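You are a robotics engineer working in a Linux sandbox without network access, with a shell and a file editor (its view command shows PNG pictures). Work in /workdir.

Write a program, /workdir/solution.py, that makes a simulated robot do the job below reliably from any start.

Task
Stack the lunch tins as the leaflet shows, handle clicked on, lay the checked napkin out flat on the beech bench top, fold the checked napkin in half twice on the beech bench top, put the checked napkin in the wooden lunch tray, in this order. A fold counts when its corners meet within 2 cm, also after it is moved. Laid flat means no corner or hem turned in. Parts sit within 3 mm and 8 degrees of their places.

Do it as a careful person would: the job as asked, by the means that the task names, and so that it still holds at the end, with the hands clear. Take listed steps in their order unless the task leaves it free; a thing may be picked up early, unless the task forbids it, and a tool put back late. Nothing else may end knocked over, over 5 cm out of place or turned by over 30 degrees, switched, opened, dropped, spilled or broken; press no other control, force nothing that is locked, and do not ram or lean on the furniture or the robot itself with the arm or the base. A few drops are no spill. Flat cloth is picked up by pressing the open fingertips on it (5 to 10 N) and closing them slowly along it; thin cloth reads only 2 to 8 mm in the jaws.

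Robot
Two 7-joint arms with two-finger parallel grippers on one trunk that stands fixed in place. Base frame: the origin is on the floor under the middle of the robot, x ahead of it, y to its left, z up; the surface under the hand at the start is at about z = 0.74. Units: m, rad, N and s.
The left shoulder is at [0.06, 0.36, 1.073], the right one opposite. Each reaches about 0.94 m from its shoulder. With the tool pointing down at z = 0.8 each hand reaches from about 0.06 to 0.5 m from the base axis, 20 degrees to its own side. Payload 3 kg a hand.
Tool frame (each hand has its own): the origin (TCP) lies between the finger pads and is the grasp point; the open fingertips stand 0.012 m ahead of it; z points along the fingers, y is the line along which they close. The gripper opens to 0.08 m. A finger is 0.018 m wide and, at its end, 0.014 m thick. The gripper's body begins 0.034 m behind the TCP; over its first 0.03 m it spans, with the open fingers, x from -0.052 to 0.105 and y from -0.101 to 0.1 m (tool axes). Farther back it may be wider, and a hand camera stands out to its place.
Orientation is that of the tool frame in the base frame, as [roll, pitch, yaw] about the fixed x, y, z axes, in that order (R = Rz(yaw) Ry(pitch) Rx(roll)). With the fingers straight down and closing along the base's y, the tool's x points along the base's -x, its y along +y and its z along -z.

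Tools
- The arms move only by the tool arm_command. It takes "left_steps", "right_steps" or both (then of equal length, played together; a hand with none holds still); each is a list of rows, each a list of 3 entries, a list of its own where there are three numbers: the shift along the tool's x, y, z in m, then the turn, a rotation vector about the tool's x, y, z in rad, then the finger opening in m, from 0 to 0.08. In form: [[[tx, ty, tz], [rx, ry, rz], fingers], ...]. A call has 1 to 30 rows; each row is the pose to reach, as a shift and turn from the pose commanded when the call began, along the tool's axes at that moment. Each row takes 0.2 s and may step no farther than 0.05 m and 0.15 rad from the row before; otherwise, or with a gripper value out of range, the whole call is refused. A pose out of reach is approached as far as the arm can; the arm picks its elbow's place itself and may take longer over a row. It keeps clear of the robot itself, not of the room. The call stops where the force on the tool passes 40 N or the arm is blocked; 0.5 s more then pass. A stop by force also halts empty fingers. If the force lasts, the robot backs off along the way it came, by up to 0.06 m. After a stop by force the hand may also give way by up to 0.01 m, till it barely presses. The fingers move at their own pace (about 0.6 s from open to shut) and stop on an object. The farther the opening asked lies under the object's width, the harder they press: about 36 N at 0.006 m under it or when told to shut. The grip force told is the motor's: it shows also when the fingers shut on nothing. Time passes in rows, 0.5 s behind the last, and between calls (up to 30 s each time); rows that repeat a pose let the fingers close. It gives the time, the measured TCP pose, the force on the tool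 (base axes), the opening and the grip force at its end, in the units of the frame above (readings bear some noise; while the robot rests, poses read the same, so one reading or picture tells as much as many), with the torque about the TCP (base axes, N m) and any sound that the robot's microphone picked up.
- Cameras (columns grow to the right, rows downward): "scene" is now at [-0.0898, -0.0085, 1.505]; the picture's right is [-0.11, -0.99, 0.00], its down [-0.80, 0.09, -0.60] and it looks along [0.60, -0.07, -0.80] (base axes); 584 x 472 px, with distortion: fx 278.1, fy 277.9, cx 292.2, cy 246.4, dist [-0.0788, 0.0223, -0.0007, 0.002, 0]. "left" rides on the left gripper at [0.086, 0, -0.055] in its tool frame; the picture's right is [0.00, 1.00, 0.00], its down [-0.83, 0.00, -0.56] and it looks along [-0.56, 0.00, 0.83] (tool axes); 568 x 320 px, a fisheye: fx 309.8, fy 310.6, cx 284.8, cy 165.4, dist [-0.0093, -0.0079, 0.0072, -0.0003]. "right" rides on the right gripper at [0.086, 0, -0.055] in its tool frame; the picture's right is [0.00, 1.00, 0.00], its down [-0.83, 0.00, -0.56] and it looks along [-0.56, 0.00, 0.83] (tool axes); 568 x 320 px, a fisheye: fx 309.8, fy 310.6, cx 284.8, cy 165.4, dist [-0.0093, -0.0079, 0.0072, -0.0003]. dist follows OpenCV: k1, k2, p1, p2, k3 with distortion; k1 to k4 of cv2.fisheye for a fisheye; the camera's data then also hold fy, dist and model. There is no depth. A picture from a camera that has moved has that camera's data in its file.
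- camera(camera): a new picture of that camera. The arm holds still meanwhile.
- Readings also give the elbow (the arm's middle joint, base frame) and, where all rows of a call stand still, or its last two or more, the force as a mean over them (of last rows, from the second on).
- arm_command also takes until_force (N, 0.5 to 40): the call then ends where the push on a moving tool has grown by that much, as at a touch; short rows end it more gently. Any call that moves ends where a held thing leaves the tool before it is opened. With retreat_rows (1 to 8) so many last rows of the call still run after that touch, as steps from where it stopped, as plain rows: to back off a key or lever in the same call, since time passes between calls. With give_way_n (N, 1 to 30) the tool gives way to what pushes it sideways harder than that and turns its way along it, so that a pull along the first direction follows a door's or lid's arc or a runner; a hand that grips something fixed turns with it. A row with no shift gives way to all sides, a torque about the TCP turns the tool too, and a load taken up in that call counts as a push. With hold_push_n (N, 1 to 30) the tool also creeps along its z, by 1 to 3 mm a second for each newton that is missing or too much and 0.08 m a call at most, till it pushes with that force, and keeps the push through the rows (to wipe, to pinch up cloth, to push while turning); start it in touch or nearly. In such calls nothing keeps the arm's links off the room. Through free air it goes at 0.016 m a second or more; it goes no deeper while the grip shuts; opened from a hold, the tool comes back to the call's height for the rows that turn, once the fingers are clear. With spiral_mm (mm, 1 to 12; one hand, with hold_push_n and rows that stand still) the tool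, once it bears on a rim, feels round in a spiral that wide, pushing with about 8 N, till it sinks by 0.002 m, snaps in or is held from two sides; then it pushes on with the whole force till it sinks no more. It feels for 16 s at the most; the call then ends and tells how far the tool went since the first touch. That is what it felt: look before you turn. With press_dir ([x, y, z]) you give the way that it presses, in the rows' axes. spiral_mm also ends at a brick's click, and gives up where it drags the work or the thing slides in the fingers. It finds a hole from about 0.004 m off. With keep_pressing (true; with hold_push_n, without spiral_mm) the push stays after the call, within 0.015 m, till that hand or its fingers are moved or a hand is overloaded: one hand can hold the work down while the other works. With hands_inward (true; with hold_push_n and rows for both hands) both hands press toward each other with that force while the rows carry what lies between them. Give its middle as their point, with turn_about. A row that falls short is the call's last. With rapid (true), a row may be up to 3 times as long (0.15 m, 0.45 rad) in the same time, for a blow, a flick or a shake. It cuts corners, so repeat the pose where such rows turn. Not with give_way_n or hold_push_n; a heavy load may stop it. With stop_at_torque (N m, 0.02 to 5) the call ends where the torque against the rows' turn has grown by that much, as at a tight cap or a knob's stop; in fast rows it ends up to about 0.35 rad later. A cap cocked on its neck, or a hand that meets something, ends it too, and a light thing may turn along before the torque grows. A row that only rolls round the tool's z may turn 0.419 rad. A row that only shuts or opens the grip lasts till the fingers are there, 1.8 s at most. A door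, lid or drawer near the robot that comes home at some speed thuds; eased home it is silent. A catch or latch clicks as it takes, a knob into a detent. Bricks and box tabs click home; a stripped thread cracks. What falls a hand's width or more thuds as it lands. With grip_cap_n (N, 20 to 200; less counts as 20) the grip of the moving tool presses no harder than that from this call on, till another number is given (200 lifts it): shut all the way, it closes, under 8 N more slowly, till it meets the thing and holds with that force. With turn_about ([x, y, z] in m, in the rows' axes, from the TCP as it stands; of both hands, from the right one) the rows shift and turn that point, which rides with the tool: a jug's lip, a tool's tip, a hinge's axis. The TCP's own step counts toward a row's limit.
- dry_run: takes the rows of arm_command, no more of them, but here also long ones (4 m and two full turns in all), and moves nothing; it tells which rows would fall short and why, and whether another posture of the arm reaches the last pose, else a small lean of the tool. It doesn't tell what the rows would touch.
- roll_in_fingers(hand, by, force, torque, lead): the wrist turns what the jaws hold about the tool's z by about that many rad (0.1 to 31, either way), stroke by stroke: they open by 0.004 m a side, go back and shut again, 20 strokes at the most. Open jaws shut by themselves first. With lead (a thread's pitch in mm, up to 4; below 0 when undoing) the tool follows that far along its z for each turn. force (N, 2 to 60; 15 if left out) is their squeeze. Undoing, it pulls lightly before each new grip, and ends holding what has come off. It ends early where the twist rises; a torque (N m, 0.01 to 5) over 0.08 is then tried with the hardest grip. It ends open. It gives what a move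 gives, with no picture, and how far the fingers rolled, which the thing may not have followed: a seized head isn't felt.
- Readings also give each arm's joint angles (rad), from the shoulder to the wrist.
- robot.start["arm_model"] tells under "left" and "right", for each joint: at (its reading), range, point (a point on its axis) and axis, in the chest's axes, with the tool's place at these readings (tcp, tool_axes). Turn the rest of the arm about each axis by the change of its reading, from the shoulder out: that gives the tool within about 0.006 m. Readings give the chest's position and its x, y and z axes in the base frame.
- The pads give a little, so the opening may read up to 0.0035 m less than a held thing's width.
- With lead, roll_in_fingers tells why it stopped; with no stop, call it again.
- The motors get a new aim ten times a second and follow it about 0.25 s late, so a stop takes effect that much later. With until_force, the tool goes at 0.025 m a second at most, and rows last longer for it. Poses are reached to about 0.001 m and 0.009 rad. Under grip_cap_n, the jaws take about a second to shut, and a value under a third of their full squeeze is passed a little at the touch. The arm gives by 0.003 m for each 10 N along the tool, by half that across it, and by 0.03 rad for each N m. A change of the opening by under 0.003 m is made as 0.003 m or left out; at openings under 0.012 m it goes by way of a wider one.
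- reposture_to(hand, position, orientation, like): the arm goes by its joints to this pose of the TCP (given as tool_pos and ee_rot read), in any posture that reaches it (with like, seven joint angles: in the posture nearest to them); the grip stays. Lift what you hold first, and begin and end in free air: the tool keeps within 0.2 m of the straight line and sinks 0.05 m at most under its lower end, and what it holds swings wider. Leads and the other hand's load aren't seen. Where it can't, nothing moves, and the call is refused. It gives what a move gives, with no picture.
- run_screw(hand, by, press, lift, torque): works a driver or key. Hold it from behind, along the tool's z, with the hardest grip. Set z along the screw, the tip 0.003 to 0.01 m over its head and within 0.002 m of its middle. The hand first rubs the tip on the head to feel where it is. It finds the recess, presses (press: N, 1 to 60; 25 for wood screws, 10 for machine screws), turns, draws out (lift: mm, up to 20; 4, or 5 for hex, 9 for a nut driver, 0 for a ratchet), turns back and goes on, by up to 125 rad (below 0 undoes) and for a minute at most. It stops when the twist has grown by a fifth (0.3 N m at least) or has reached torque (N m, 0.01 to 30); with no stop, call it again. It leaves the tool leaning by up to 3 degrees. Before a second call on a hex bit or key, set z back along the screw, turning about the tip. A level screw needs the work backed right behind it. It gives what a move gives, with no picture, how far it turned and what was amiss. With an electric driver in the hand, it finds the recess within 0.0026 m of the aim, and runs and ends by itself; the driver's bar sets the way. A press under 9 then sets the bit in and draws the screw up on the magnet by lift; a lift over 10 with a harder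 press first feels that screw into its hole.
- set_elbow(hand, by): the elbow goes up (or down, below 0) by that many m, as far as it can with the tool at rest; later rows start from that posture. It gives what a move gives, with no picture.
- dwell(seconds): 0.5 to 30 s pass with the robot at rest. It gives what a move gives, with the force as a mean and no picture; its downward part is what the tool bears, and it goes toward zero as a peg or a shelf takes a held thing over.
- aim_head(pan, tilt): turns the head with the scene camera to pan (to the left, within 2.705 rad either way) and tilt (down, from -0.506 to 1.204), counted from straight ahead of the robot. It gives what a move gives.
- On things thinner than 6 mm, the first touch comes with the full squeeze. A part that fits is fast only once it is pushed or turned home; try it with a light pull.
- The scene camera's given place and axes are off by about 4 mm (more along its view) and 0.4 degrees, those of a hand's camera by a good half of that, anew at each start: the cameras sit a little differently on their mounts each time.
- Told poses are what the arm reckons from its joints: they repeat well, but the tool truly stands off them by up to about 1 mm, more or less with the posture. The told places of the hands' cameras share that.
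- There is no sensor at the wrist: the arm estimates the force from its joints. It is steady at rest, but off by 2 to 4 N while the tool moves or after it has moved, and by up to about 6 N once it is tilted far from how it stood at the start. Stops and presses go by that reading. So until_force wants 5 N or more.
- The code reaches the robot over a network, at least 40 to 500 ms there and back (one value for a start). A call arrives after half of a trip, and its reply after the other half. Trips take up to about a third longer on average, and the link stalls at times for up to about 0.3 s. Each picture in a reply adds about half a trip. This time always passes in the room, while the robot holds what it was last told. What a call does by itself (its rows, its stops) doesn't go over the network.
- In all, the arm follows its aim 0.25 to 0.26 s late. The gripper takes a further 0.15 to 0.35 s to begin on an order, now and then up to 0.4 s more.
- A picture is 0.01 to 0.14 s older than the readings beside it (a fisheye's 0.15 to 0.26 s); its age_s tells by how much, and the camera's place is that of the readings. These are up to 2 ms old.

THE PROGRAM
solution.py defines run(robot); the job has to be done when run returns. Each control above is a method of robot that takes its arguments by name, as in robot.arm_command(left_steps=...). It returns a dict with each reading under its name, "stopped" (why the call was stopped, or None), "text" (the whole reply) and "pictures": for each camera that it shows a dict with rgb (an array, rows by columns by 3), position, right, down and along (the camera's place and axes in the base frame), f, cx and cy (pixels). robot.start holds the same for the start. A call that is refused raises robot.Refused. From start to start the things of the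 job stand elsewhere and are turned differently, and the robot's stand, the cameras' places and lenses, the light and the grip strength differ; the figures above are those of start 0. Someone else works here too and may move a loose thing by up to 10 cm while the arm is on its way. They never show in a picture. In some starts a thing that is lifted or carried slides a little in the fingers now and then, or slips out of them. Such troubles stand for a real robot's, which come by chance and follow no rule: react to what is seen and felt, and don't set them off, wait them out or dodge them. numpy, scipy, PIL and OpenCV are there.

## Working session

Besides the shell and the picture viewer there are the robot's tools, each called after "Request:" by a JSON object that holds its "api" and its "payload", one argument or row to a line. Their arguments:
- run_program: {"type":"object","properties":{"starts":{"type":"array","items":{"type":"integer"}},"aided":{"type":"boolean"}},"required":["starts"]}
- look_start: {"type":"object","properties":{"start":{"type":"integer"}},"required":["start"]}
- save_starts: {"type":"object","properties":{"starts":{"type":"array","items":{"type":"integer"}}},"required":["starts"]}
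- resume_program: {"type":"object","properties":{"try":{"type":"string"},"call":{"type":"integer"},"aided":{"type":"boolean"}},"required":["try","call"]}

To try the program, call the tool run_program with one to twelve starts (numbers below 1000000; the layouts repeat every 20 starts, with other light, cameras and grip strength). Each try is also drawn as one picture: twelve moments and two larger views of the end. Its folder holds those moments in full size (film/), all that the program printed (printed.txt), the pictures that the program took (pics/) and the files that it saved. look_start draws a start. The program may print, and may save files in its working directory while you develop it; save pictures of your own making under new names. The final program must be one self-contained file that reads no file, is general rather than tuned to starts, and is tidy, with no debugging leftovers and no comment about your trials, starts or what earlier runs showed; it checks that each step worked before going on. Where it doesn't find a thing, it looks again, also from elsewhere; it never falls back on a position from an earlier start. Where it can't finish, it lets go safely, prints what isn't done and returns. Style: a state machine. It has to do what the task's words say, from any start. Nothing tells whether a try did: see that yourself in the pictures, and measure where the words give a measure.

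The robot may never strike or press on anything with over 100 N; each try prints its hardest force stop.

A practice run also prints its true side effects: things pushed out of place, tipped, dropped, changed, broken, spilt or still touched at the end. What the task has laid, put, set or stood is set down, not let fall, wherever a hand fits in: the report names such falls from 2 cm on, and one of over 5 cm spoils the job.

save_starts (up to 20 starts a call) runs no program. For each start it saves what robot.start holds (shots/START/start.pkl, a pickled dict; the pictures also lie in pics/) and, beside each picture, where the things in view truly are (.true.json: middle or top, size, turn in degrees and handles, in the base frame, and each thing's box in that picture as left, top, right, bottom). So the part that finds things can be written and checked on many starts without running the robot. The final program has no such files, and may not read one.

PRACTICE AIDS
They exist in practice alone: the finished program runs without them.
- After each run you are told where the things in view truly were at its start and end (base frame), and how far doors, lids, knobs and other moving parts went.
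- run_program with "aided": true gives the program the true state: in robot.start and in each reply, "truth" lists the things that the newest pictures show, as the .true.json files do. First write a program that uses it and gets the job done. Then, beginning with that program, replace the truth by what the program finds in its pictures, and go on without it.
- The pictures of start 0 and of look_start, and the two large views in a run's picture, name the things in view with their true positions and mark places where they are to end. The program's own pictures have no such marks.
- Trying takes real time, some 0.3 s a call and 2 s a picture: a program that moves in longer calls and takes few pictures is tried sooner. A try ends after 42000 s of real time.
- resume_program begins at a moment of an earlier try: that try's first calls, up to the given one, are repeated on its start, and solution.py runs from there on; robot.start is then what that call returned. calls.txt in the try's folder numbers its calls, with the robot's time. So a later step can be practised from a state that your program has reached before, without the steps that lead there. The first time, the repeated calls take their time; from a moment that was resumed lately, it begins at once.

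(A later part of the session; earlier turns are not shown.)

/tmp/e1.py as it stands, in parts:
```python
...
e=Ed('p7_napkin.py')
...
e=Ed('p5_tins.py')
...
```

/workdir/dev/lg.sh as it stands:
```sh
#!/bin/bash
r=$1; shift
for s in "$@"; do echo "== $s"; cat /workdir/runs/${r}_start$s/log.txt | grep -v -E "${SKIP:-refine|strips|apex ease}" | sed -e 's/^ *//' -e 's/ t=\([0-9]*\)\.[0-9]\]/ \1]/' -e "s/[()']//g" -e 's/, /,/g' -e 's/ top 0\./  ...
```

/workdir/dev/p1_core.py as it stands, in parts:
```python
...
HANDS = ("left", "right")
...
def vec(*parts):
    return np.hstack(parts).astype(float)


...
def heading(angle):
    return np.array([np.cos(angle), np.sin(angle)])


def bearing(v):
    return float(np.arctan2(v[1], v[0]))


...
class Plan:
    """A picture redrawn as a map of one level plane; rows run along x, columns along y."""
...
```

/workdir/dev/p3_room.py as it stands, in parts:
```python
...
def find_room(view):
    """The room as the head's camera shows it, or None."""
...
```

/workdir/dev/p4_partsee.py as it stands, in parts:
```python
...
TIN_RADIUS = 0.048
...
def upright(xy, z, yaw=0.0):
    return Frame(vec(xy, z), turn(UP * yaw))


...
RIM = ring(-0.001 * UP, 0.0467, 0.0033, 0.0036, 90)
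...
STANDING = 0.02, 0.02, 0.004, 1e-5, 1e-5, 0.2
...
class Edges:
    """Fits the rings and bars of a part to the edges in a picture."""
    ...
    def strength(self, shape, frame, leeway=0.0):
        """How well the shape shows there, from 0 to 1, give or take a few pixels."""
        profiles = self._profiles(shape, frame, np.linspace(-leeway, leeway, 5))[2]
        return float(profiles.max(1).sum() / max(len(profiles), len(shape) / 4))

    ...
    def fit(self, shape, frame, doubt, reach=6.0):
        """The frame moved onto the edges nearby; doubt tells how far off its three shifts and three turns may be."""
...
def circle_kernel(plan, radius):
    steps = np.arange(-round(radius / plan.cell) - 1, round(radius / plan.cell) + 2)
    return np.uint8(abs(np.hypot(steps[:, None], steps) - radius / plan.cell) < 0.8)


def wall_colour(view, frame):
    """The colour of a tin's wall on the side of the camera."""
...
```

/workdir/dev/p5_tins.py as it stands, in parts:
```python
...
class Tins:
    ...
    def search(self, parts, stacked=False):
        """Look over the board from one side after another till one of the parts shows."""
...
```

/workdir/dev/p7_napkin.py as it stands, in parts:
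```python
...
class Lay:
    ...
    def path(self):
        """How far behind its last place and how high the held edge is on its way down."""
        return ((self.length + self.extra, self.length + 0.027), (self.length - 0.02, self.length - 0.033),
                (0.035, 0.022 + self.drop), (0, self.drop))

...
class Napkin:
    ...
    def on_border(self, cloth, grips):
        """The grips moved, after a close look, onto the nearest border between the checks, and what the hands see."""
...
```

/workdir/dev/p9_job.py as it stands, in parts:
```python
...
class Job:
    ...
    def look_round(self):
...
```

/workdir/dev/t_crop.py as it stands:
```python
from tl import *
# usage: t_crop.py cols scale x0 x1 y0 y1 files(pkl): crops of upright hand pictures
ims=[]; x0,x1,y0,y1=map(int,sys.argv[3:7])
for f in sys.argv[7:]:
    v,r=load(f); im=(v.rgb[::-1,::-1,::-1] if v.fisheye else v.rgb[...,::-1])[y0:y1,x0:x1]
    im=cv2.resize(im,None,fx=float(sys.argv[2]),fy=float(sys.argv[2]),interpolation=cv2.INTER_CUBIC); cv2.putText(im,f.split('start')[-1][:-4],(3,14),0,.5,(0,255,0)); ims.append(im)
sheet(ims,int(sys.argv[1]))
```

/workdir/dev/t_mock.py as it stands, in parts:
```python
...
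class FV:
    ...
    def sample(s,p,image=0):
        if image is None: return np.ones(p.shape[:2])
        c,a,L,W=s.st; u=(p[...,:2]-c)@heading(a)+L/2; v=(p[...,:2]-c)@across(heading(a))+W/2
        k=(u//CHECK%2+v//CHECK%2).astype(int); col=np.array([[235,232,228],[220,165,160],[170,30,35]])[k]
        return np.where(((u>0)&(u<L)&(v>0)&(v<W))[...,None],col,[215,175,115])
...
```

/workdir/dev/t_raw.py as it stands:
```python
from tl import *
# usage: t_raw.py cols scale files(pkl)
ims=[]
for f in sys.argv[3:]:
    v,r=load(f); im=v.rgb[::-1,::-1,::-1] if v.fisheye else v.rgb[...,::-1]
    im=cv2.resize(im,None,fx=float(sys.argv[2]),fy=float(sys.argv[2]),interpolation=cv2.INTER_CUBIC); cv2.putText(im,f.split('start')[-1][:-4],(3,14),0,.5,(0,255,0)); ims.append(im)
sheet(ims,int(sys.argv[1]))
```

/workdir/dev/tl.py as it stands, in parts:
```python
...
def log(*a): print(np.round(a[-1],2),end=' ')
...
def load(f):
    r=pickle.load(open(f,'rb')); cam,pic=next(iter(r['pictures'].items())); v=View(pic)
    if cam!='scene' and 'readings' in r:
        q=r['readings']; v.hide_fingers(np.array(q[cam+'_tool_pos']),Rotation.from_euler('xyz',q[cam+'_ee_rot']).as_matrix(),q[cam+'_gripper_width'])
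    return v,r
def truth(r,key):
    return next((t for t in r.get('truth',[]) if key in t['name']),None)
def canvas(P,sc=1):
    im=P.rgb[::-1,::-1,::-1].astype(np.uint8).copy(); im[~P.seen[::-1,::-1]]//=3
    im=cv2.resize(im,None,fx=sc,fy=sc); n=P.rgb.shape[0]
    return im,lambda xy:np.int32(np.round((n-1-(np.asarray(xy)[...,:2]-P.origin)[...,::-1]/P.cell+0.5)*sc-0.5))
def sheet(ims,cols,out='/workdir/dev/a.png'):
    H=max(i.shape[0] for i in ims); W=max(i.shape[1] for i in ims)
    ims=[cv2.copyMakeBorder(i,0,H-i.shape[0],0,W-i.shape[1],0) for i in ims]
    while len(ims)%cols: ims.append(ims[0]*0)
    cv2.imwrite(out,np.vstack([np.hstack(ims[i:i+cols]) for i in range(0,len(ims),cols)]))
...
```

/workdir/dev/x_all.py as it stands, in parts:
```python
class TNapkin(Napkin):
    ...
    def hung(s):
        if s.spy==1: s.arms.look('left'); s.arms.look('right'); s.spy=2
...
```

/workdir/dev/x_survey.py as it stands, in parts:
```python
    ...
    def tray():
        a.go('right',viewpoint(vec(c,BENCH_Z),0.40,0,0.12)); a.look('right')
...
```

View /workdir/dev/a.png

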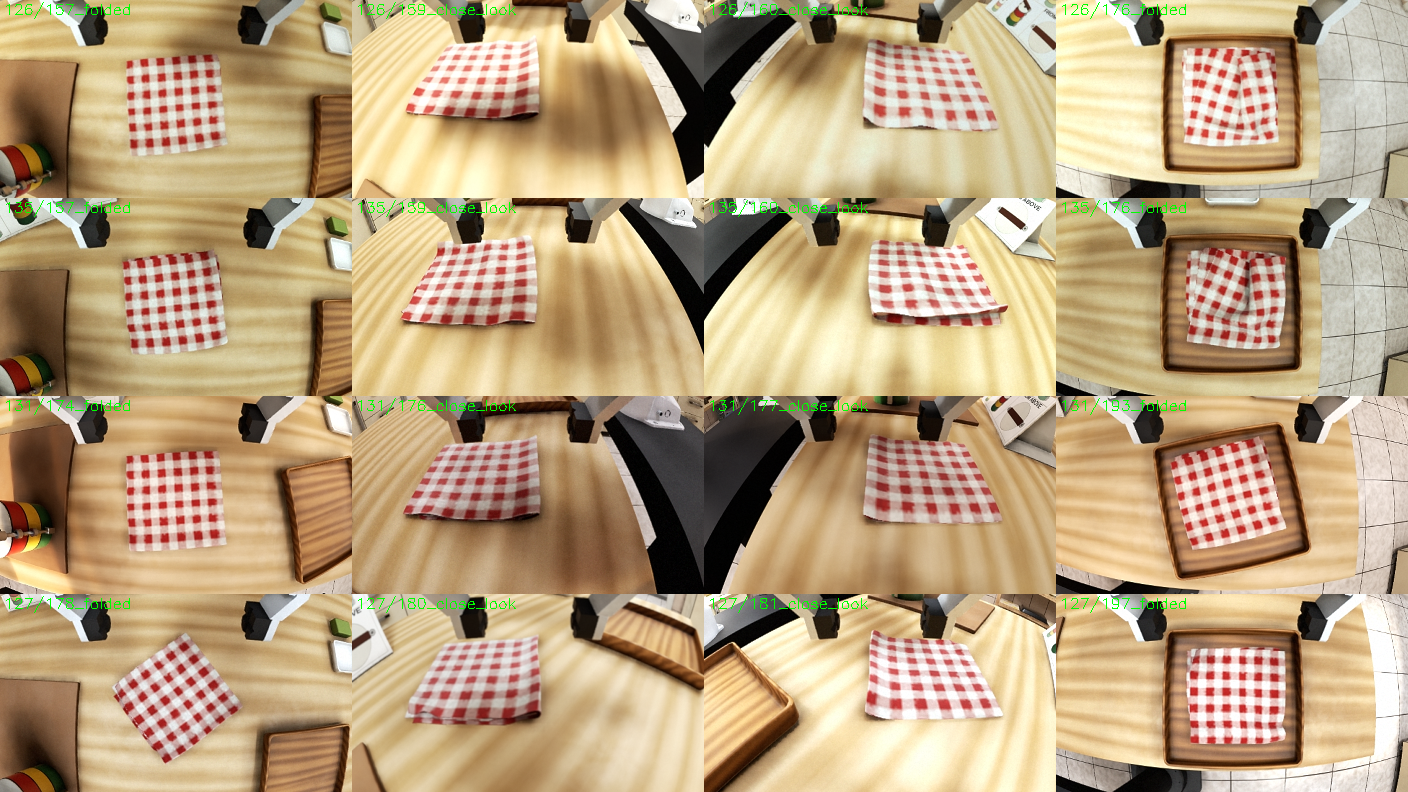

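```bash
cd /workdir/dev; R=../runs/053_start; python3 t_crop.py 4 1.6 170 390 50 260 ${R}126/176_*.pkl ${R}135/176_*.pkl ${R}127/197_*.pkl ${R}110/176_*.pkl; cp a.png b.png; python3 t_crop.py 4 2.2 290 450 170 310 ${R}126/170_*.pkl ${R}135/170_*.pkl ${R}127/191_*.pkl ${R}110/170_*.pkl; python3 -c "
from tl import *
sheet([cv2.imread('b.png'),cv2.imread('a.png')],1)"; for s in 2 133 123 128; do echo "=== $s"; W=200 ./lg.sh 053 $s | sed -n '/## flatten/,$p' | grep -v -E "^(\[[0-9]+ t=[0-9]+\] press|\[[0-9 ]+\] (close_look|on_border|spy))" | cut -c1-170 | tail -${N:-32}; done
```

```text
=== 2
## flatten 175.4
[91 179] flatten open 0.19 ^818 [[626,-131,0],[565,-240,0],[661,-127,28],[559,30,33]] P45,124
flat? 0.1928 0.0 0.352 0
[112 219] take_far_end open 0.43 ^873 [[564,-317,9],[667,-545,100],[605,-380,0],[500,-161,13]] P75,168
span 0.3771 0.9675 0.7854
plan [0.602,-0.26] 85.7296 -1 0.0203
[123 244] take_apex open 0.49 ^789 [[508,-280,0],[694,-479,9],[467,-287,0],[722,-65,27]] P41,272
plan [0.556,-0.2] 87.1352 1 0.02
[134 270] flatten open 0.98 ^749 [[729,-387,3],[380,-380,0],[389,-40,7],[736,-37,1]]
flat? 1.0003 0.9055 0.0073 4
## fold_once 270.2
plan [0.576,-0.2] 140.0 1 0.0318
border [-4,-7,-2,-2]
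[144 287] hung open 0.10 ^939 [[817,-192,21],[809,-199,27],[557,33,25],[554,46,23]] P12,13
[149 298] folded open 0.51 ^756 [[777,-238,3],[774,-246,0],[507,-22,0],[502,-13,3]] P9,10
folded [-3,0,5,3] 1.0196
## fold_twice 298.6
plan [0.581,-0.145] 104.3239 1 0.0192
border [-1,-1,1,1]
hem left 1
TROUBLE the left hand fell short [left hand out of reach,approached as far as the arm can: row 6 row 6: the arm would meet the other arm; short by 0.013 m and 0.0 rad]
=== 133
plan [0.565,-0.156] 93.2086 1 0.0212
[111 203] flatten open 0.85 ^765 [[425,13,0],[422,-313,21],[726,-312,0],[707,34,0]]
flat? 0.8761 0.0 0.352 4
plan [0.565,-0.156] 93.2086 1.0 0.022
[128 235] flatten open 0.88 ^757 [[411,12,0],[426,-319,15],[726,-308,0],[693,33,0]]
flat? 0.907 -0.1359 0.0131 4
[144 262] flatten open 0.85 ^761 [[431,18,0],[432,-315,15],[712,-301,20],[714,6,0]]
flat? 0.88 0.0 0.352 3
plan [0.565,-0.156] 93.2086 1.0 0.022
[162 298] flatten open 0.88 ^765 [[411,5,4],[437,-324,24],[744,-295,6],[689,41,0]]
flat? 0.9096 -0.0668 0.0136 4
plan [0.545,-0.176] 93.2086 -1.0 0.0201
[179 330] flatten open 0.96 ^757 [[359,-12,0],[393,-354,5],[717,-342,7],[710,-19,0]]
flat? 1.0009 0.1559 0.0134 4
[190 354] take_far_end open 0.51 ^873 [[598,-265,0],[635,-476,132],[542,-282,0],[470,-97,0]] P58,198
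span 0.3942 0.5661 0.7854
plan [0.491,-0.176] 82.8648 -1 0.0206
[201 378] take_apex open 0.56 ^790 [[341,-159,1],[561,-387,45],[411,-174,0],[628,24,0]]
plan [0.565,-0.156] 93.2086 1 0.0212
[212 401] flatten open 0.98 ^757 [[402,-3,12],[415,-340,14],[751,-339,5],[742,0,0]]
flat? 1.0196 0.706 0.0106 4
## fold_once 401.3
plan [0.565,-0.156] 140.0 1 0.0384
border [-1,-1,-1,-2]
[222 416] hung open 0.11 ^940 [[538,82,27],[799,-137,33],[818,-124,27],[550,83,28]] P12,23
[227 426] folded open 0.51 ^760 [[487,30,0],[750,-201,0],[755,-192,19],[497,25,0]] P11,21
folded [0,3,10,5] 1.0446
## fold_twice 426.9
plan [0.57,-0.051] 90.0 1 0.0209
border [2,2,1,1]
hem left -2
TROUBLE the left hand fell short [left hand out of reach,approached as far as the arm can: row 7 row 7: the arm would meet the other arm; short by 0.01 m and 0.0 rad]
=== 123
flat? 0.1961 0.0 0.352 0
[93 170] take_far_end open 0.44 ^874 [[531,-204,15],[632,-437,116],[593,-228,0],[458,-48,16]] P68,172
span 0.4068 0.8922 -0.7854
plan [0.531,-0.088] 80.0 -1 0.0226
[104 193] take_apex open 0.49 ^789 [[420,-86,0],[583,-313,27],[388,-70,4],[680,116,10]] P35,280
plan [0.565,-0.108] 107.6471 1 0.0239
[115 216] flatten open 0.94 ^760 [[793,-220,0],[464,-315,0],[357,-14,10],[679,116,4]]
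flat? 0.9406 0.0745 0.0084 4
[126 236] stopped in row 2 left hand: the held thing left the tool; the commanded pose is now the 
[131 244] flatten open 0.93 ^760 [[781,-223,2],[466,-317,0],[362,1,5],[690,107,1]]
flat? 0.9302 0.0405 0.0117 4
[147 270] flatten open 0.93 ^757 [[779,-231,2],[467,-321,0],[356,-5,9],[682,105,2]]
flat? 0.9302 0.0863 0.0097 4
plan [0.565,-0.108] 107.6471 1.0 0.0236
[164 304] flatten open 0.98 ^755 [[679,108,7],[787,-223,0],[460,-332,7],[351,-9,12]]
flat? 0.9786 0.4656 0.0139 4
plan [0.585,-0.088] 107.6471 -1.0 0.0268
[181 341] flatten open 0.90 ^767 [[642,104,1],[759,-202,26],[474,-318,5],[371,17,17]]
flat? 0.8933 0.0 0.352 4
[192 364] take_far_end open 0.37 ^873 [[491,-57,1],[627,-260,0],[633,-433,117],[590,-271,0]] P38,204
span 0.4073 0.785 -0.7854
plan [0.571,-0.088] 82.8648 -1 0.0203
[203 387] take_apex open 0.43 ^789 [[678,83,37],[469,-84,11],[636,-306,28],[485,-48,14]] P39,234
plan [0.565,-0.108] 107.6471 1 0.0239
[214 412] flatten open 0.70 ^773 [[680,84,0],[355,-29,15],[478,-308,1],[660,-237,0]]
flat? 0.7023 0.0 0.352 1
plan [0.565,-0.108] 107.6471 1.0 0.0236
[231 447] flatten open 0.94 ^759 [[367,-4,0],[467,-331,12],[786,-250,0],[689,86,4]]
flat? 0.9398 -0.0766 0.0088 2
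plan [0.585,-0.088] 107.6471 -1.0 0.0268
[248 482] flatten open 0.95 ^760 [[362,28,0],[481,-296,12],[801,-210,3],[692,117,3]]
flat? 0.9578 0.1335 0.0126 4
=== 128
[119 225] stopped in row 1 right hand: the force on the tool passed its limit at 42 N the reading
[124 237] take_far_end open 0.39 ^896 [[563,-445,0],[651,-551,144],[535,-379,0],[519,-156,0]] P71,199
span 0.4017 0.6016 0.7854
plan [0.574,-0.216] 85.7296 -1 0.0201
[135 260] take_apex open 0.42 ^812 [[479,-207,1],[658,-444,53],[461,-188,3],[708,-13,0]] P26,300
plan [0.548,-0.216] 96.6463 1 0.0212
[146 286] flatten open 0.47 ^774 [[370,-98,13],[430,-404,24],[370,-79,4],[697,-55,12]] P21,312
flat? 0.4628 0.0 0.352 0
[158 313] take_far_end open 0.30 ^861 [[549,-149,0],[516,-305,8],[655,-522,116],[527,-350,1]] P46,159
span 0.3934 0.8556 0.7854
plan [0.594,-0.216] 80.0 -1 0.0241
[169 337] take_apex open 0.43 ^778 [[742,-17,0],[489,-149,6],[659,-424,13],[449,-174,6]] P47,285
plan [0.548,-0.216] 96.6463 1 0.0212
[180 362] flatten open 0.97 ^757 [[697,13,0],[740,-320,0],[431,-396,16],[355,-64,3]]
flat? 0.9914 0.9192 0.0148 4
plan [0.548,-0.196] 96.6463 1.0 0.0204
[199 399] flatten open 0.98 ^757 [[376,-42,0],[692,-29,0],[745,-357,10],[395,-387,5]]
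flat? 0.9952 0.4621 0.013 4
[215 429] flatten open 0.94 ^761 [[374,-40,0],[718,-42,0],[746,-359,1],[406,-392,2]]
flat? 0.9613 0.0123 0.0101 4
[222 440] stopped in row 6 right hand: the force on the tool passed its limit at 45 N the reading
plan [0.548,-0.196] 96.6463 1.0 0.0204
[233 469] flatten open 0.97 ^754 [[369,-52,0],[701,-24,0],[739,-366,8],[401,-386,7]]
flat? 0.9917 0.7108 0.0112 4
## fold_once 469.0
plan [0.568,-0.216] 140.0 1 0.0269
border [-2,4,0,6]
[243 486] hung open 0.12 ^940 [[533,15,24],[545,5,28],[811,-193,25],[786,-215,31]] P16,33
[248 497] folded open 0.51 ^764 [[488,-28,0],[498,-40,1],[755,-252,23],[750,-256,2]] P15,21
folded [1,0,8,2] 1.031
## fold_twice 497.5
plan [0.548,-0.136] 104.3239 1 0.0192
```

View /workdir/dev/a.png

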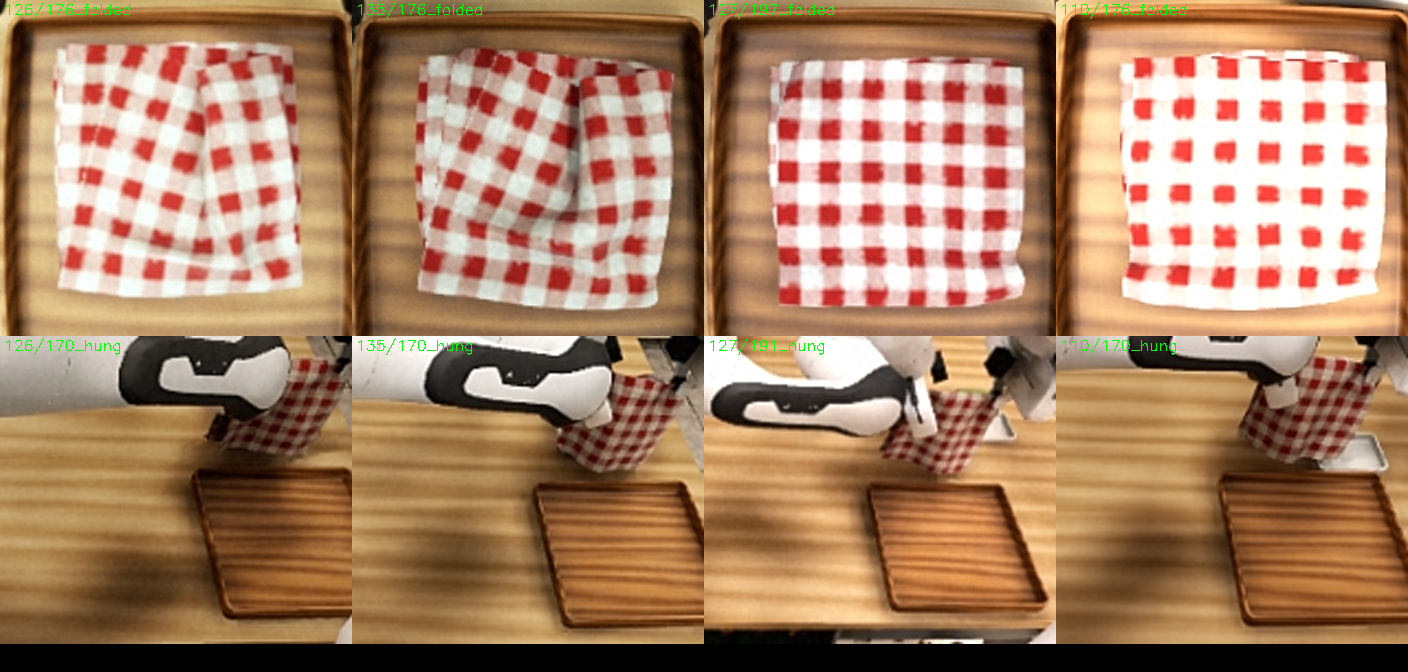

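```bash
cd /workdir/dev; R=../runs/053_start; python3 t_crop.py 7 0.8 160 410 45 280 ${R}133/{111,128,144,162,179,212}_fl*.pkl ${R}2/134_fl*.pkl ${R}123/{115,131,147,164,181,231,248}_fl*.pkl ${R}128/{146,180,199,215,233}_fl*.pkl $(ls ${R}125/*_flatten.pkl | tail -n +2) $(ls ${R}127/*_flatten.pkl | tail -n +2); W=120 ./lg.sh 053 125 127 | grep -E "==|flat|span|apex|stopped" | grep -v "^##"
```

```text
== 125
[17 46] stopped in row 20 left hand: the force on the tool changed by as much as was asked; the 
[31 74] stopped in row 11 left hand: the force on the tool changed by as much as was asked; the 
[45 105] stopped in row 20 left hand: the force on the tool changed by as much as was asked; the 
[59 131] stopped in row 7 left hand: the force on the tool changed by as much as was asked; the c
[73 157] stopped in row 3 left hand: the force on the tool changed by as much as was asked; the c
[83 178] stopped in row 11 left hand: the force on the tool changed by as much as was asked; the 
[88 187] stopped in row 3 left hand: the force on the tool changed by as much as was asked; the c
[106 223] flatten open 0.20 ^825 [[574,-99,0],[527,-206,0],[601,-85,45],[466,56,27]] P54,116
flat? 0.1982 0.0 0.352 0
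span 0.3739 0.7572 -0.7854
[128 274] take_apex open 0.43 ^792 [[430,-175,0],[622,-354,28],[429,-135,6],[703,7,24]] P40,263
[139 300] flatten open 0.90 ^763 [[748,-366,6],[423,-358,0],[400,-26,10],[740,-19,10]]
flat? 0.9297 0.0243 0.0124 4
[156 339] flatten open 0.97 ^753 [[732,3,0],[747,-345,0],[407,-363,12],[385,-22,1]]
flat? 0.9966 0.888 0.0114 4
== 127
[17 40] stopped in row 11 left hand: the force on the tool changed by as much as was asked; the 
[35 83] stopped in row 7 left hand: the force on the tool changed by as much as was asked; the c
[49 108] stopped in row 3 left hand: the force on the tool changed by as much as was asked; the c
[59 128] stopped in row 10 left hand: the force on the tool changed by as much as was asked; the 
[64 137] stopped in row 3 left hand: the force on the tool changed by as much as was asked; the c
[82 172] flatten open 0.20 ^825 [[574,-149,0],[527,-256,0],[601,-135,45],[466,6,27]] P54,116
flat? 0.1979 0.0 0.352 0
span 0.4034 0.88 0.7854
[104 221] take_apex open 0.47 ^785 [[472,-183,0],[620,-425,28],[434,-184,1],[718,-24,32]] P38,285
[115 247] flatten open 0.98 ^754 [[795,-329,0],[455,-395,0],[372,-69,8],[710,12,2]]
flat? 0.9879 0.8485 0.0153 4
[132 285] flatten open 0.99 ^748 [[705,-41,0],[735,-390,0],[389,-426,1],[353,-78,0]]
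flat? 0.9997 0.9639 0.0073 4
```

View /workdir/dev/a.png

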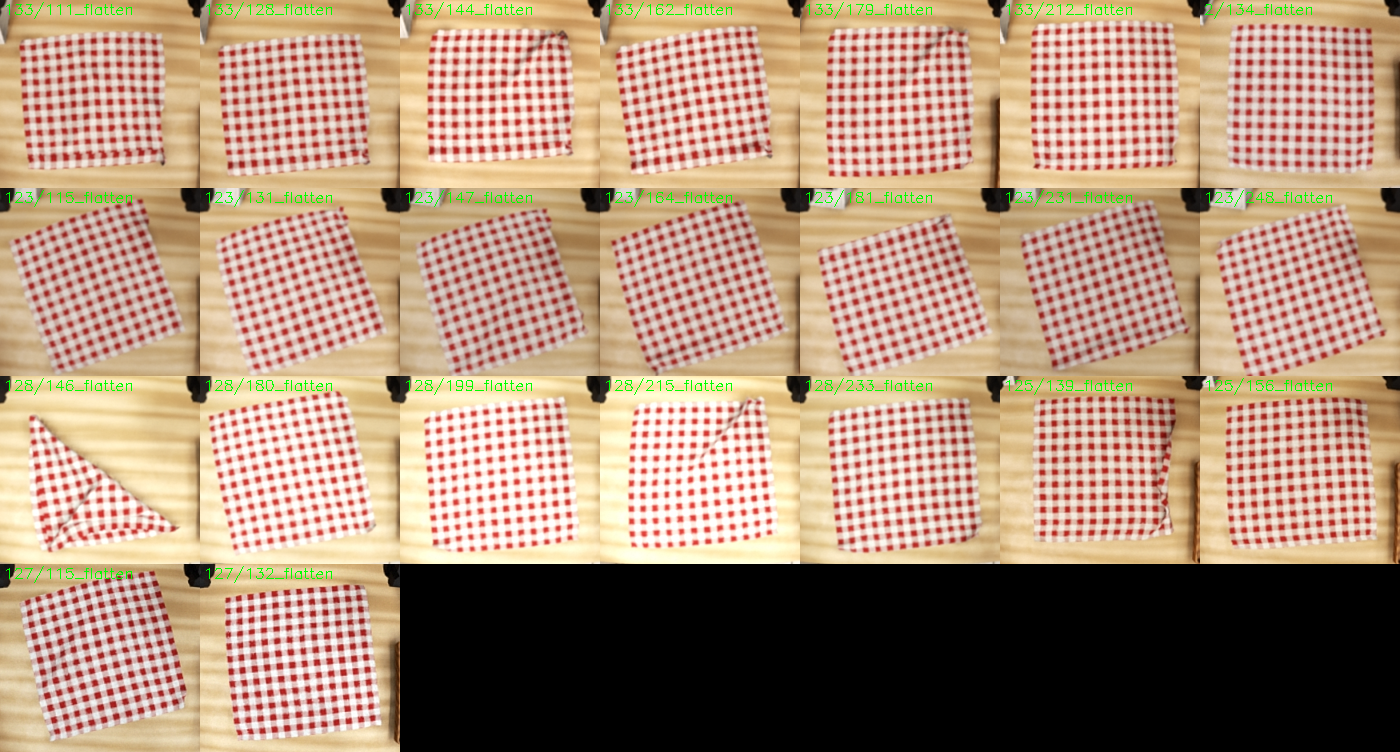

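```bash
cd /workdir/dev; R=../runs/053_start; for s in 2 133; do tail -5 ${R}$s/calls.txt | cut -c1-260; done; cat > /tmp/q.py <<'EOF'
import sys; sys.path.insert(0,'/workdir/dev')
from tl import *
for s in (2,133,127,126,131,135,110,125):
    f=sorted(glob.glob('/workdir/runs/053_start%d/*on_border.pkl'%s))[-1]; v,r=load(f); q=r['readings']
    L,R=np.array(q['left_tool_pos']),np.array(q['right_tool_pos'])
    print(s,np.round(L,3),np.round(R,3),round(np.degrees(bearing(L-R))),'elb',np.round(q['left_elbow'],2),np.round(q['right_elbow'],2),np.round(q['left_joint angles'],2))
EOF
python3 /tmp/q.py; W=140 ./lg.sh 053 4 | head -40; python3 t_raw.py 4 0.62 $(ls ${R}121/*.pkl | sed -n 2,5p) $(ls ${R}4/*.pkl | sed -n 2,13p)
```

```text
154 309.7 s arm_command
155 311.9 s arm_command
156 317.2 s arm_command
157 317.5 s camera
158 319.9 s arm_command
232 435.5 s arm_command
233 437.3 s arm_command
234 442.3 s arm_command
235 442.4 s camera
236 445.2 s arm_command
2 [ 0.64  -0.126  0.852] [ 0.538 -0.248  0.852] 50 elb [0.31 0.19 1.19] [ 0.2  -0.29  1.36] [ 0.56  0.94  0.15  1.21  0.09  1.01 -1.67]
133 [ 0.625 -0.083  0.853] [ 0.523 -0.206  0.853] 51 elb [0.29 0.2  1.24] [ 0.17 -0.25  1.36] [ 0.62  0.79  0.01  1.46  0.24  0.92 -1.78]
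127 [ 0.623 -0.135  0.852] [ 0.521 -0.259  0.852] 50 elb [0.28 0.15 1.2 ] [ 0.19 -0.31  1.37] [ 0.83  0.92 -0.22  1.25  0.44  1.03 -1.8 ]
126 [0.626 0.007 0.854] [ 0.522 -0.116  0.853] 50 elb [0.27 0.2  1.27] [ 0.22 -0.3   1.36] [ 0.73  0.67 -0.25  1.69  0.46  0.89 -2.05]
131 [ 0.624 -0.081  0.852] [ 0.522 -0.205  0.852] 50 elb [0.27 0.16 1.23] [ 0.2  -0.31  1.37] [ 0.83  0.81 -0.27  1.45  0.49  0.97 -1.92]
135 [0.62  0.019 0.853] [ 0.517 -0.104  0.853] 50 elb [0.27 0.23 1.28] [ 0.2  -0.28  1.36] [ 0.59  0.62 -0.09  1.75  0.35  0.83 -1.98]
110 [ 0.626 -0.031  0.852] [ 0.523 -0.154  0.854] 50 elb [0.24 0.15 1.24] [ 0.21 -0.31  1.36] [ 1.    0.8  -0.55  1.57  0.71  1.   -2.1 ]
125 [ 0.629 -0.081  0.852] [ 0.529 -0.206  0.853] 51 elb [0.27 0.17 1.23] [ 0.2  -0.32  1.36] [ 0.82  0.82 -0.26  1.44  0.48  0.97 -1.92]
== 4
## look_round 0.0
## stack_tins 3.9
survey 0 [426.1561,161.5477,749.3943] -90.1775
located yellow [401.2568,326.0153,795.0549] -89.9271 -89.7223
jaws 0.0032 0.79
[14 29] stopped in row 6 left hand: the held thing left the tool; the commanded pose is now the 
TROUBLE stopped in row 6 left hand: the held thing left the tool; the commanded pose is now the measured o []
## stack_tins 31.7
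survey 0 [425.4848,161.6096,749.2896] -90.2546
TROUBLE the yellow part does not stay in view []
## stack_tins 158.3
survey 0 [425.828,161.8581,750.0461] -90.6925
TROUBLE the yellow part does not stay in view []
## stack_tins 281.5
survey 0 [425.803,162.2256,749.1343] -90.1864
TROUBLE the yellow part does not stay in view []
## stack_tins 408.3
survey 0 [426.0347,161.7482,749.1432] -90.5363
```

View /workdir/dev/a.png

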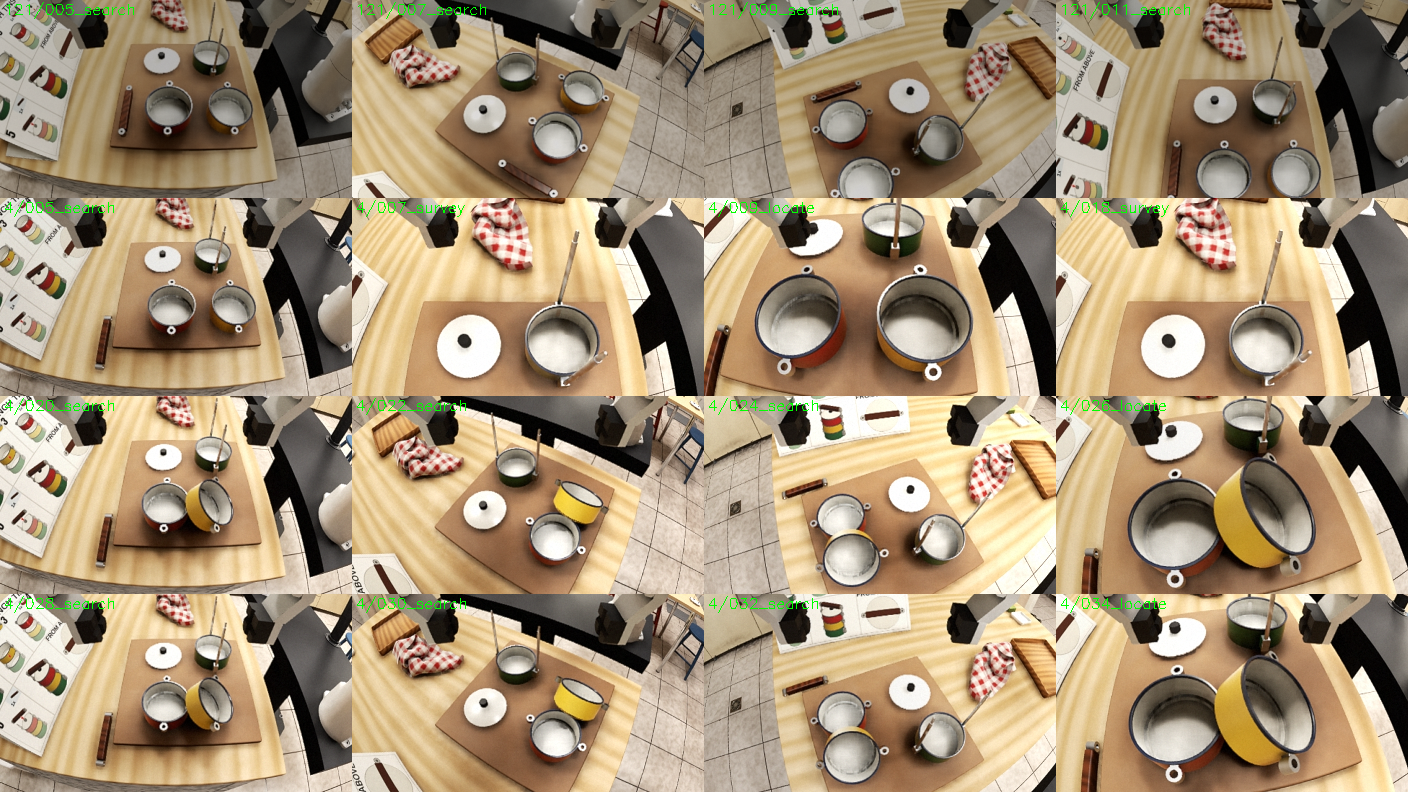

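```bash
cd /workdir/dev; cat p4_partsee.py
```

```text
# ---------------------------------------------------------------- seeing the tins

RODS = np.array([[-0.056, 0.0, 0.0], [0.056, 0.0, 0.0]])
TIN_RADIUS = 0.048
ROD_TOP = 0.157


@dataclass(frozen=True)
class Frame:
    """Where a part is: the middle of its top, and its axes, with x through its holes or rods and z up."""
    point: np.ndarray
    axes: np.ndarray

    @property
    def yaw(self):
        return bearing(self.axes[:, 0])

    def place(self, points):
        return self.point + np.asarray(points) @ self.axes.T

    def moved(self, shift, rotvec):
        return Frame(self.point + shift, turn(rotvec) @ self.axes)

    def carried(self, before, after):
        """Where it gets to when it is held while the hand goes from one pose to another."""
        swing = after.axes @ before.axes.T
        return Frame(after.point + swing @ (self.point - before.point), swing @ self.axes)


def upright(xy, z, yaw=0.0):
    return Frame(vec(xy, z), turn(UP * yaw))


def ring(centre, radius, width, height, count):
    """Rows of point, direction, width and height that describe a level ring with an edge on either side."""
    return np.array([vec(centre + radius * vec(heading(a), 0), across(heading(a)), 0, width, height)
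                     for a in np.linspace(0, 2 * np.pi, count, endpoint=False)])


def bar(start, end, width, height, count):
    """The same for a straight piece."""
    return np.array([vec(p, unit(np.subtract(end, start)), width, height) for p in np.linspace(start, end, count)])


RIM = ring(-0.001 * UP, 0.0467, 0.0033, 0.0036, 90)
EYELETS = np.vstack([ring(rod - 0.0014 * UP, 0.0055, 0.0038, 0, 24) for rod in RODS])
TIN = np.vstack([RIM, EYELETS])
LID = ring(0, TIN_RADIUS, 0, 0, 90)
SOCKETS = np.vstack([ring(rod, 0.0046, 0.0048, 0, 24) for rod in RODS])
HANDLE = np.vstack([SOCKETS, bar(RODS[0] * 0.8, RODS[1] * 0.8, 0.018, 0, 40)])
HANDLE_ON_SIDE = np.vstack([bar(RODS[0] * 0.8, RODS[1] * 0.8, 0.0145, 0, 40),
                            *(bar(rod + (0, -0.006, -0.009), rod + (0, 0.006, -0.009), 0.014, 0.014, 12) for rod in RODS)])
WALLS = np.vstack([bar(vec(0.1225 * way - 0.11 * across(way), 0), vec(0.1225 * way + 0.11 * across(way), 0), 0.005, 0, 30)
                   for way in map(heading, np.arange(4) * np.pi / 2)])
STANDING = 0.02, 0.02, 0.004, 1e-5, 1e-5, 0.2
HELD = 0.005, 0.005, 0.005, 0.05, 0.05, 0.05


def rods(rim_height):
    """The carrier's rods above the rim of its topmost tin."""
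    top = UP * (ROD_TOP - rim_height)
    return np.vstack([piece for rod in RODS for piece in (bar(rod + 0.004 * UP, rod + top - 0.015 * UP, 0.0055, 0, 24),
                                                          bar(rod + top - 0.011 * UP, rod + top - 0.002 * UP, 0.0038, 0, 8))])


class Edges:
    """Fits the rings and bars of a part to the edges in a picture."""

    def __init__(self, view):
        self.view = view
        self.image = np.log(cv2.GaussianBlur(view.rgb.astype(np.float32), (0, 0), 0.6) + 20)

    def _profiles(self, shape, frame, offsets):
        """The pieces in view, their normals in the picture, and how well both their edges show at offsets along those."""
        view = self.view
        points, ways = frame.place(shape[:, :3]), shape[:, 3:6] @ frame.axes.T
        sides = np.cross(ways, points - view.place)
        sides /= np.linalg.norm(sides, axis=1, keepdims=True)
        steep = (sides @ frame.axes[:, 2:]) ** 2
        sides *= np.sqrt(shape[:, 6:7] ** 2 * (1 - steep) + shape[:, 7:] ** 2 * steep) / 2
        normals = (view.project(points + 1e-4 * ways) - view.project(points))[:, ::-1] * (-1, 1)
        normals /= np.linalg.norm(normals, axis=1, keepdims=True)
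        seen = view.sample(points[None], view.clear)[0] > 0.99
        strengths = []
        for edge in (points + sides, points - sides):
            ends = [np.float32(view.project(edge)[:, None] + (offsets[:, None] + d) * normals[:, None]) for d in (-0.6, 0.6)]
            a, b = (cv2.remap(self.image, uv, None, cv2.INTER_LINEAR, borderMode=cv2.BORDER_REPLICATE) for uv in ends)
            change = np.linalg.norm(a - b, axis=-1)
            strengths.append(change / (change + 0.25))
        return points[seen], normals[seen], np.mean(strengths, 0)[seen]

    def strength(self, shape, frame, leeway=0.0):
        """How well the shape shows there, from 0 to 1, give or take a few pixels."""
        profiles = self._profiles(shape, frame, np.linspace(-leeway, leeway, 5))[2]
        return float(profiles.max(1).sum() / max(len(profiles), len(shape) / 4))

    def turned(self, shape, frame):
        """The frame turned about its z to where the shape shows best."""
        frames = [frame.moved(0, frame.axes[:, 2] * angle) for angle in np.radians(np.arange(-90, 90, 1.5))]
        return max(frames, key=lambda f: self.strength(shape, f, 1.0))

    def fit(self, shape, frame, doubt, reach=6.0):
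        """The frame moved onto the edges nearby; doubt tells how far off its three shifts and three turns may be."""
        moved = np.zeros(6)
        for spread in np.geomspace(reach, 0.7, 14):
            offsets = np.linspace(-2.5, 2.5, 41) * spread
            points, normals, profiles = self._profiles(shape, frame, offsets)
            if not len(points):
                break
            odds = profiles ** 6 * np.exp(-0.5 * (offsets / spread) ** 2) + 1e-12
            misses = odds @ offsets / odds.sum(1)
            scatter = odds @ offsets ** 2 / odds.sum(1) - misses ** 2
            weights = profiles.max(1) ** 2 / (scatter + 0.3 * spread ** 2 + misses ** 2)
            motions = [np.eye(3)[k] + 0 * points for k in range(3)] + [np.cross(e, points - frame.point) for e in np.eye(3)]
            slopes = np.array([((self.view.project(points + 1e-4 * m) - self.view.project(points)) * normals).sum(1) / 1e-4
                               for m in motions])
            prior = 1 / np.square(doubt)
            step = np.linalg.solve(slopes * weights @ slopes.T + np.diag(prior), slopes * weights @ misses - prior * moved)
            frame, moved = frame.moved(step[:3], step[3:]), moved + step
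        return frame


def peaks(plan, score, least, apart, most):
    """The places where a score is highest in its neighbourhood, the best first."""
    tops = (score > least) & (score == ndimage.maximum_filter(score, round(2 * apart / plan.cell)))
    return plan.xy[tops][np.argsort(-score[tops])][:most]


def circle_kernel(plan, radius):
    steps = np.arange(-round(radius / plan.cell) - 1, round(radius / plan.cell) + 2)
    return np.uint8(abs(np.hypot(steps[:, None], steps) - radius / plan.cell) < 0.8)


def wall_colour(view, frame):
    """The colour of a tin's wall on the side of the camera."""
    toward = bearing(view.place - frame.point)
    points = [[frame.point + vec(TIN_RADIUS * heading(toward + a), -down) for a in np.linspace(-0.7, 0.7, 12)]
              for down in (0.016, 0.022, 0.028)]
    redness, yellowness = (np.median(c) for c in chroma(view.sample(points).astype(float)))
    return "green" if redness < 0.15 else "red" if redness > 0.8 * yellowness + 0.15 else "yellow"


def find_rims(edges, near, half, z):
    """The dark rims of tins at about a height."""
    plan = Plan(edges.view, near, half, z, 0.0012)
    light = np.log(plan.rgb[..., 0] + 20)
    lines = np.minimum(cv2.morphologyEx(light, cv2.MORPH_BLACKHAT, np.ones((9, 9))), 0.5) * plan.seen
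    kernel = circle_kernel(plan, 0.0467)
    score = cv2.filter2D(cv2.dilate(lines, np.ones((3, 3))), -1, kernel / kernel.sum(), borderType=cv2.BORDER_CONSTANT)
    rims = [edges.fit(RIM, upright(xy, z), STANDING, 4) for xy in peaks(plan, score, 0.27, 0.04, 6)]
    return [rim for rim in rims if edges.strength(RIM, rim) > 0.45]


def find_lids(edges, near, half, z, least):
    """White discs with a dark knob."""
    plan = Plan(edges.view, near, half, z + 0.014, 0.0012)
    light = cv2.GaussianBlur(np.log(plan.rgb[..., 2] + 20), (0, 0), 2)
    score = (cv2.erode(light, circle_kernel(plan, 0.024)) - light) * plan.seen
    lids = [edges.fit(LID, upright(xy, z), STANDING, 10) for xy in peaks(plan, score, 0.45, 0.04, 3)]
    return sorted((lid for lid in lids if edges.strength(LID, lid) > least), key=lambda lid: -edges.strength(LID, lid))


def find_handles(edges, near, half, z):
    """Dark red bars of the handle's size with bright ends, each with how clearly it shows."""
    plan = Plan(edges.view, near, half, z - 0.002, 0.0015)
    image, size = np.log(plan.rgb + 20), len(plan.rgb)
    brightest, redness = cv2.dilate(image[..., 2], np.ones((7, 7))), chroma(plan.rgb)[0]
    score, yaws = np.zeros((2, size, size), np.float32)
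    for yaw in np.radians(np.arange(0, 180, 3)):
        warp = cv2.getRotationMatrix2D(((size - 1) / 2,) * 2, -np.degrees(yaw), 1)
        turned = cv2.warpAffine(image, warp, (size, size), borderMode=cv2.BORDER_REPLICATE)
        down, along = (np.linalg.norm(np.diff(turned, axis=k, append=0), axis=-1) for k in (0, 1))
        sides = cv2.blur(cv2.dilate(along / (along + 0.25), np.ones((1, 3))), (1, 56))
        ends = cv2.blur(cv2.dilate(down / (down + 0.25), np.ones((5, 1))), (7, 1))
        flanks = np.maximum(*(np.minimum(np.roll(sides, k, 1), np.roll(sides, -k, 1)) for k in (5, 6)))
        both = flanks - 0.5 * sides + 0.5 * np.minimum(np.roll(ends, 33, 0), np.roll(ends, -33, 0))
        both = cv2.warpAffine(np.float32(both), warp, (size, size), flags=cv2.WARP_INVERSE_MAP)
        yaws[both > score], score = yaw, np.maximum(score, both)
    handles = []
    for xy in peaks(plan, score * plan.seen, 0.25, 0.02, 12):
        fits = [(shape, edges.fit(shape, upright(xy, z, plan.at(yaws, xy[None])[0]), STANDING, 4))
                for shape in (HANDLE, HANDLE_ON_SIDE)]
        strength, handle = max(((edges.strength(*fit), fit[1]) for fit in fits), key=lambda entry: entry[0])
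        ends, between = handle.place(RODS)[:, :2], np.linspace(*handle.place(RODS * 0.7)[:, :2], 10)
        if (strength > 0.4 and plan.at(redness, between).min() > 0.05
                and np.median(plan.at(image[..., 2], between)) < plan.at(brightest, ends).min() - 0.25):
            handles.append((strength, handle))
    return handles


def lies_upright(view, handle):
    """Whether the handle's sockets show the narrow ends of their holes; on its side they show none."""
    x, y = np.mgrid[-0.009:0.0091:0.0003, -0.009:0.0091:0.0003]
    holes = []
    for end in handle.place(RODS):
        light = view.sample(end + np.dstack([x, y, 0 * x]))[..., 2] + 10.0
        for dx, dy in product(np.linspace(-0.0024, 0.0024, 9), repeat=2):
            r = np.hypot(x - dx, y - dy)
            rim, core, disc = light[abs(r - 0.005) < 0.0008], light[r < 0.0012].mean(), light[r < 0.004].mean()
            dark_share = (np.median(rim) - disc) / max(np.median(rim) - core, 1)
            holes.append((np.percentile(rim, 20) / light[r < 0.002].mean(), dark_share))
    contrast, dark_share = max(holes)
    log('  holes', contrast, dark_share)
    return contrast > 1.9 and dark_share < 0.43


def find_tray(view, near, half):
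    """The tray round a place, fitted to the top of its walls, or None."""
    plan = Plan(view, near, half + 1.6 * TRAY_HALF, TRAY_TOP, 0.004)
    redness, yellowness = chroma(cv2.GaussianBlur(plan.rgb, (0, 0), 0.8))
    wood = np.percentile(redness[plan.seen & (yellowness > 0.2)], 25) if (plan.seen & (yellowness > 0.2)).any() else 0
    square = find_square(plan, np.clip(redness - wood, 0, 0.25) * plan.seen * (yellowness > 0.2), TRAY_HALF)
    if not square:
        return None
    edges = Edges(view)
    frame = edges.fit(WALLS, upright(square.centre, TRAY_TOP, square.yaw), STANDING, 8)
    log('  tray', frame.point, np.degrees(frame.yaw), edges.strength(WALLS, frame))
    return Square(frame.point[:2], frame.yaw, TRAY_HALF) if edges.strength(WALLS, frame) > 0.3 else None
```

```bash
cd /workdir/dev
cat > /tmp/q.py <<'EOF'
import sys; sys.path.insert(0,'/workdir/dev')
from tl import *
for s in (126,135,127,131,110):
    f=sorted(glob.glob('/workdir/runs/053_start%d/*hung.pkl'%s))[-1]; v,r=load(f); q=r['readings']
    print(s,[(np.round(q[h+'_tool_pos'],3).tolist(),np.round(Rotation.from_euler('xyz',q[h+'_ee_rot']).as_matrix()[:,2],2).tolist()) for h in HANDS])
print()
for f in sorted(glob.glob('/workdir/runs/053_start121/*search.pkl'))[:4]+sorted(glob.glob('/workdir/runs/053_start4/*search.pkl'))[:1]:
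    v,r=load(f); e=Edges(v); c=np.array(truth(r,'carrier')['centre'][:2])
    plan = Plan(v, c, 0.1, 0.792, 0.0012)
    light = np.log(plan.rgb[..., 0] + 20)
    lines = np.minimum(cv2.morphologyEx(light, cv2.MORPH_BLACKHAT, np.ones((9, 9))), 0.5) * plan.seen
    kernel = circle_kernel(plan, 0.0467)
    score = cv2.filter2D(cv2.dilate(lines, np.ones((3, 3))), -1, kernel / kernel.sum(), borderType=cv2.BORDER_CONSTANT)
    rim=e.fit(RIM,upright(c,0.792),STANDING,4)
    toward = bearing(v.place - rim.point)
    pts=[[rim.point + vec(TIN_RADIUS * heading(toward + a), -down) for a in np.linspace(-0.7, 0.7, 12)] for down in (0.016, 0.022, 0.028)]
    print(f[-22:],'median',np.median(v.rgb),np.percentile(v.rgb,95),'score',round(score.max(),2),'strength',round(e.strength(RIM,rim),2),wall_colour(v,rim),np.median(v.sample(pts).reshape(-1,3),0))
EOF
python3 /tmp/q.py
```

```text
126 [([0.61, -0.34, 0.926], [0.29, -0.55, -0.79]), ([0.612, -0.48, 0.927], [0.0, 0.2, -0.98])]
135 [([0.599, -0.339, 0.93], [0.23, -0.49, -0.84]), ([0.595, -0.478, 0.929], [0.0, 0.2, -0.98])]
127 [([0.595, -0.341, 0.927], [0.23, -0.48, -0.85]), ([0.597, -0.479, 0.928], [-0.0, 0.2, -0.98])]
131 [([0.565, -0.307, 0.926], [0.09, -0.27, -0.96]), ([0.593, -0.443, 0.927], [-0.04, 0.19, -0.98])]
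110 [([0.612, -0.295, 0.928], [0.15, -0.38, -0.91]), ([0.61, -0.435, 0.928], [0.0, 0.2, -0.98])]

tart121/005_search.pkl median 111.0 181.0 score 0.37 strength 0.6 green [15. 20.  4.]
tart121/007_search.pkl median 137.0 210.0 score 0.33 strength 0.56 green [20.  22.5  5. ]
tart121/009_search.pkl median 135.0 185.0 score 0.35 strength 0.59 green [30. 28. 10.]
tart121/011_search.pkl median 118.0 196.0 score 0.34 strength 0.6 green [14.5 13.   3. ]
_start4/005_search.pkl median 146.0 224.0 score 0.39 strength 0.62 green [29.  30.   9.5]
```

```bash
cd /workdir/dev; cat > /tmp/q.py <<'EOF'
import sys; sys.path.insert(0,'/workdir/dev')
from tl import *
ims=[]
for s in (121,2,4,110,123,125,126,127,128,131,133,135):
    f=sorted(glob.glob('/workdir/runs/053_start%d/*look_round.pkl'%s))[0]; v,r=load(f); room=find_room(v)
    T={t['name']:t for t in r['truth']}
    print(s,round(room.near,3),round(room.right,3),np.round(room.board.centre-T['brown prep board']['centre'][:2],3),np.round(room.tray.centre-T['wooden lunch tray']['centre'][:2],3),len(room.posts),'bench',np.round(np.array(T['beech bench top']['top' if 'top' in T['beech bench top'] else 'centre'][:2])-(.395,.605),3))
    if s in (121,123,2):
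        P=Plan(v,(0.62,-0.08),0.78,0.748,0.004); im,px=canvas(P,1.2)
        for p in room.posts: cv2.circle(im,px(p[:2]),2,(255,0,0),-1)
        for q in (room.board,room.tray): cv2.polylines(im,[px(q.rim())],True,(0,255,0))
        ims.append(im)
sheet(ims,3)
EOF
python3 /tmp/q.py
```

```text
Traceback (most recent call last):
  File "/tmp/q.py", line 5, in <module>
    f=sorted(glob.glob('/workdir/runs/053_start%d/*look_round.pkl'%s))[0]; v,r=load(f); room=find_room(v)
      ~~~~~~~~~~~~~~~~~~~~~~~~~~~~~~~~~~~~~~~~~~~~~~~~~~~~~~~~~~~~~~~~^^^
IndexError: list index out of range
```

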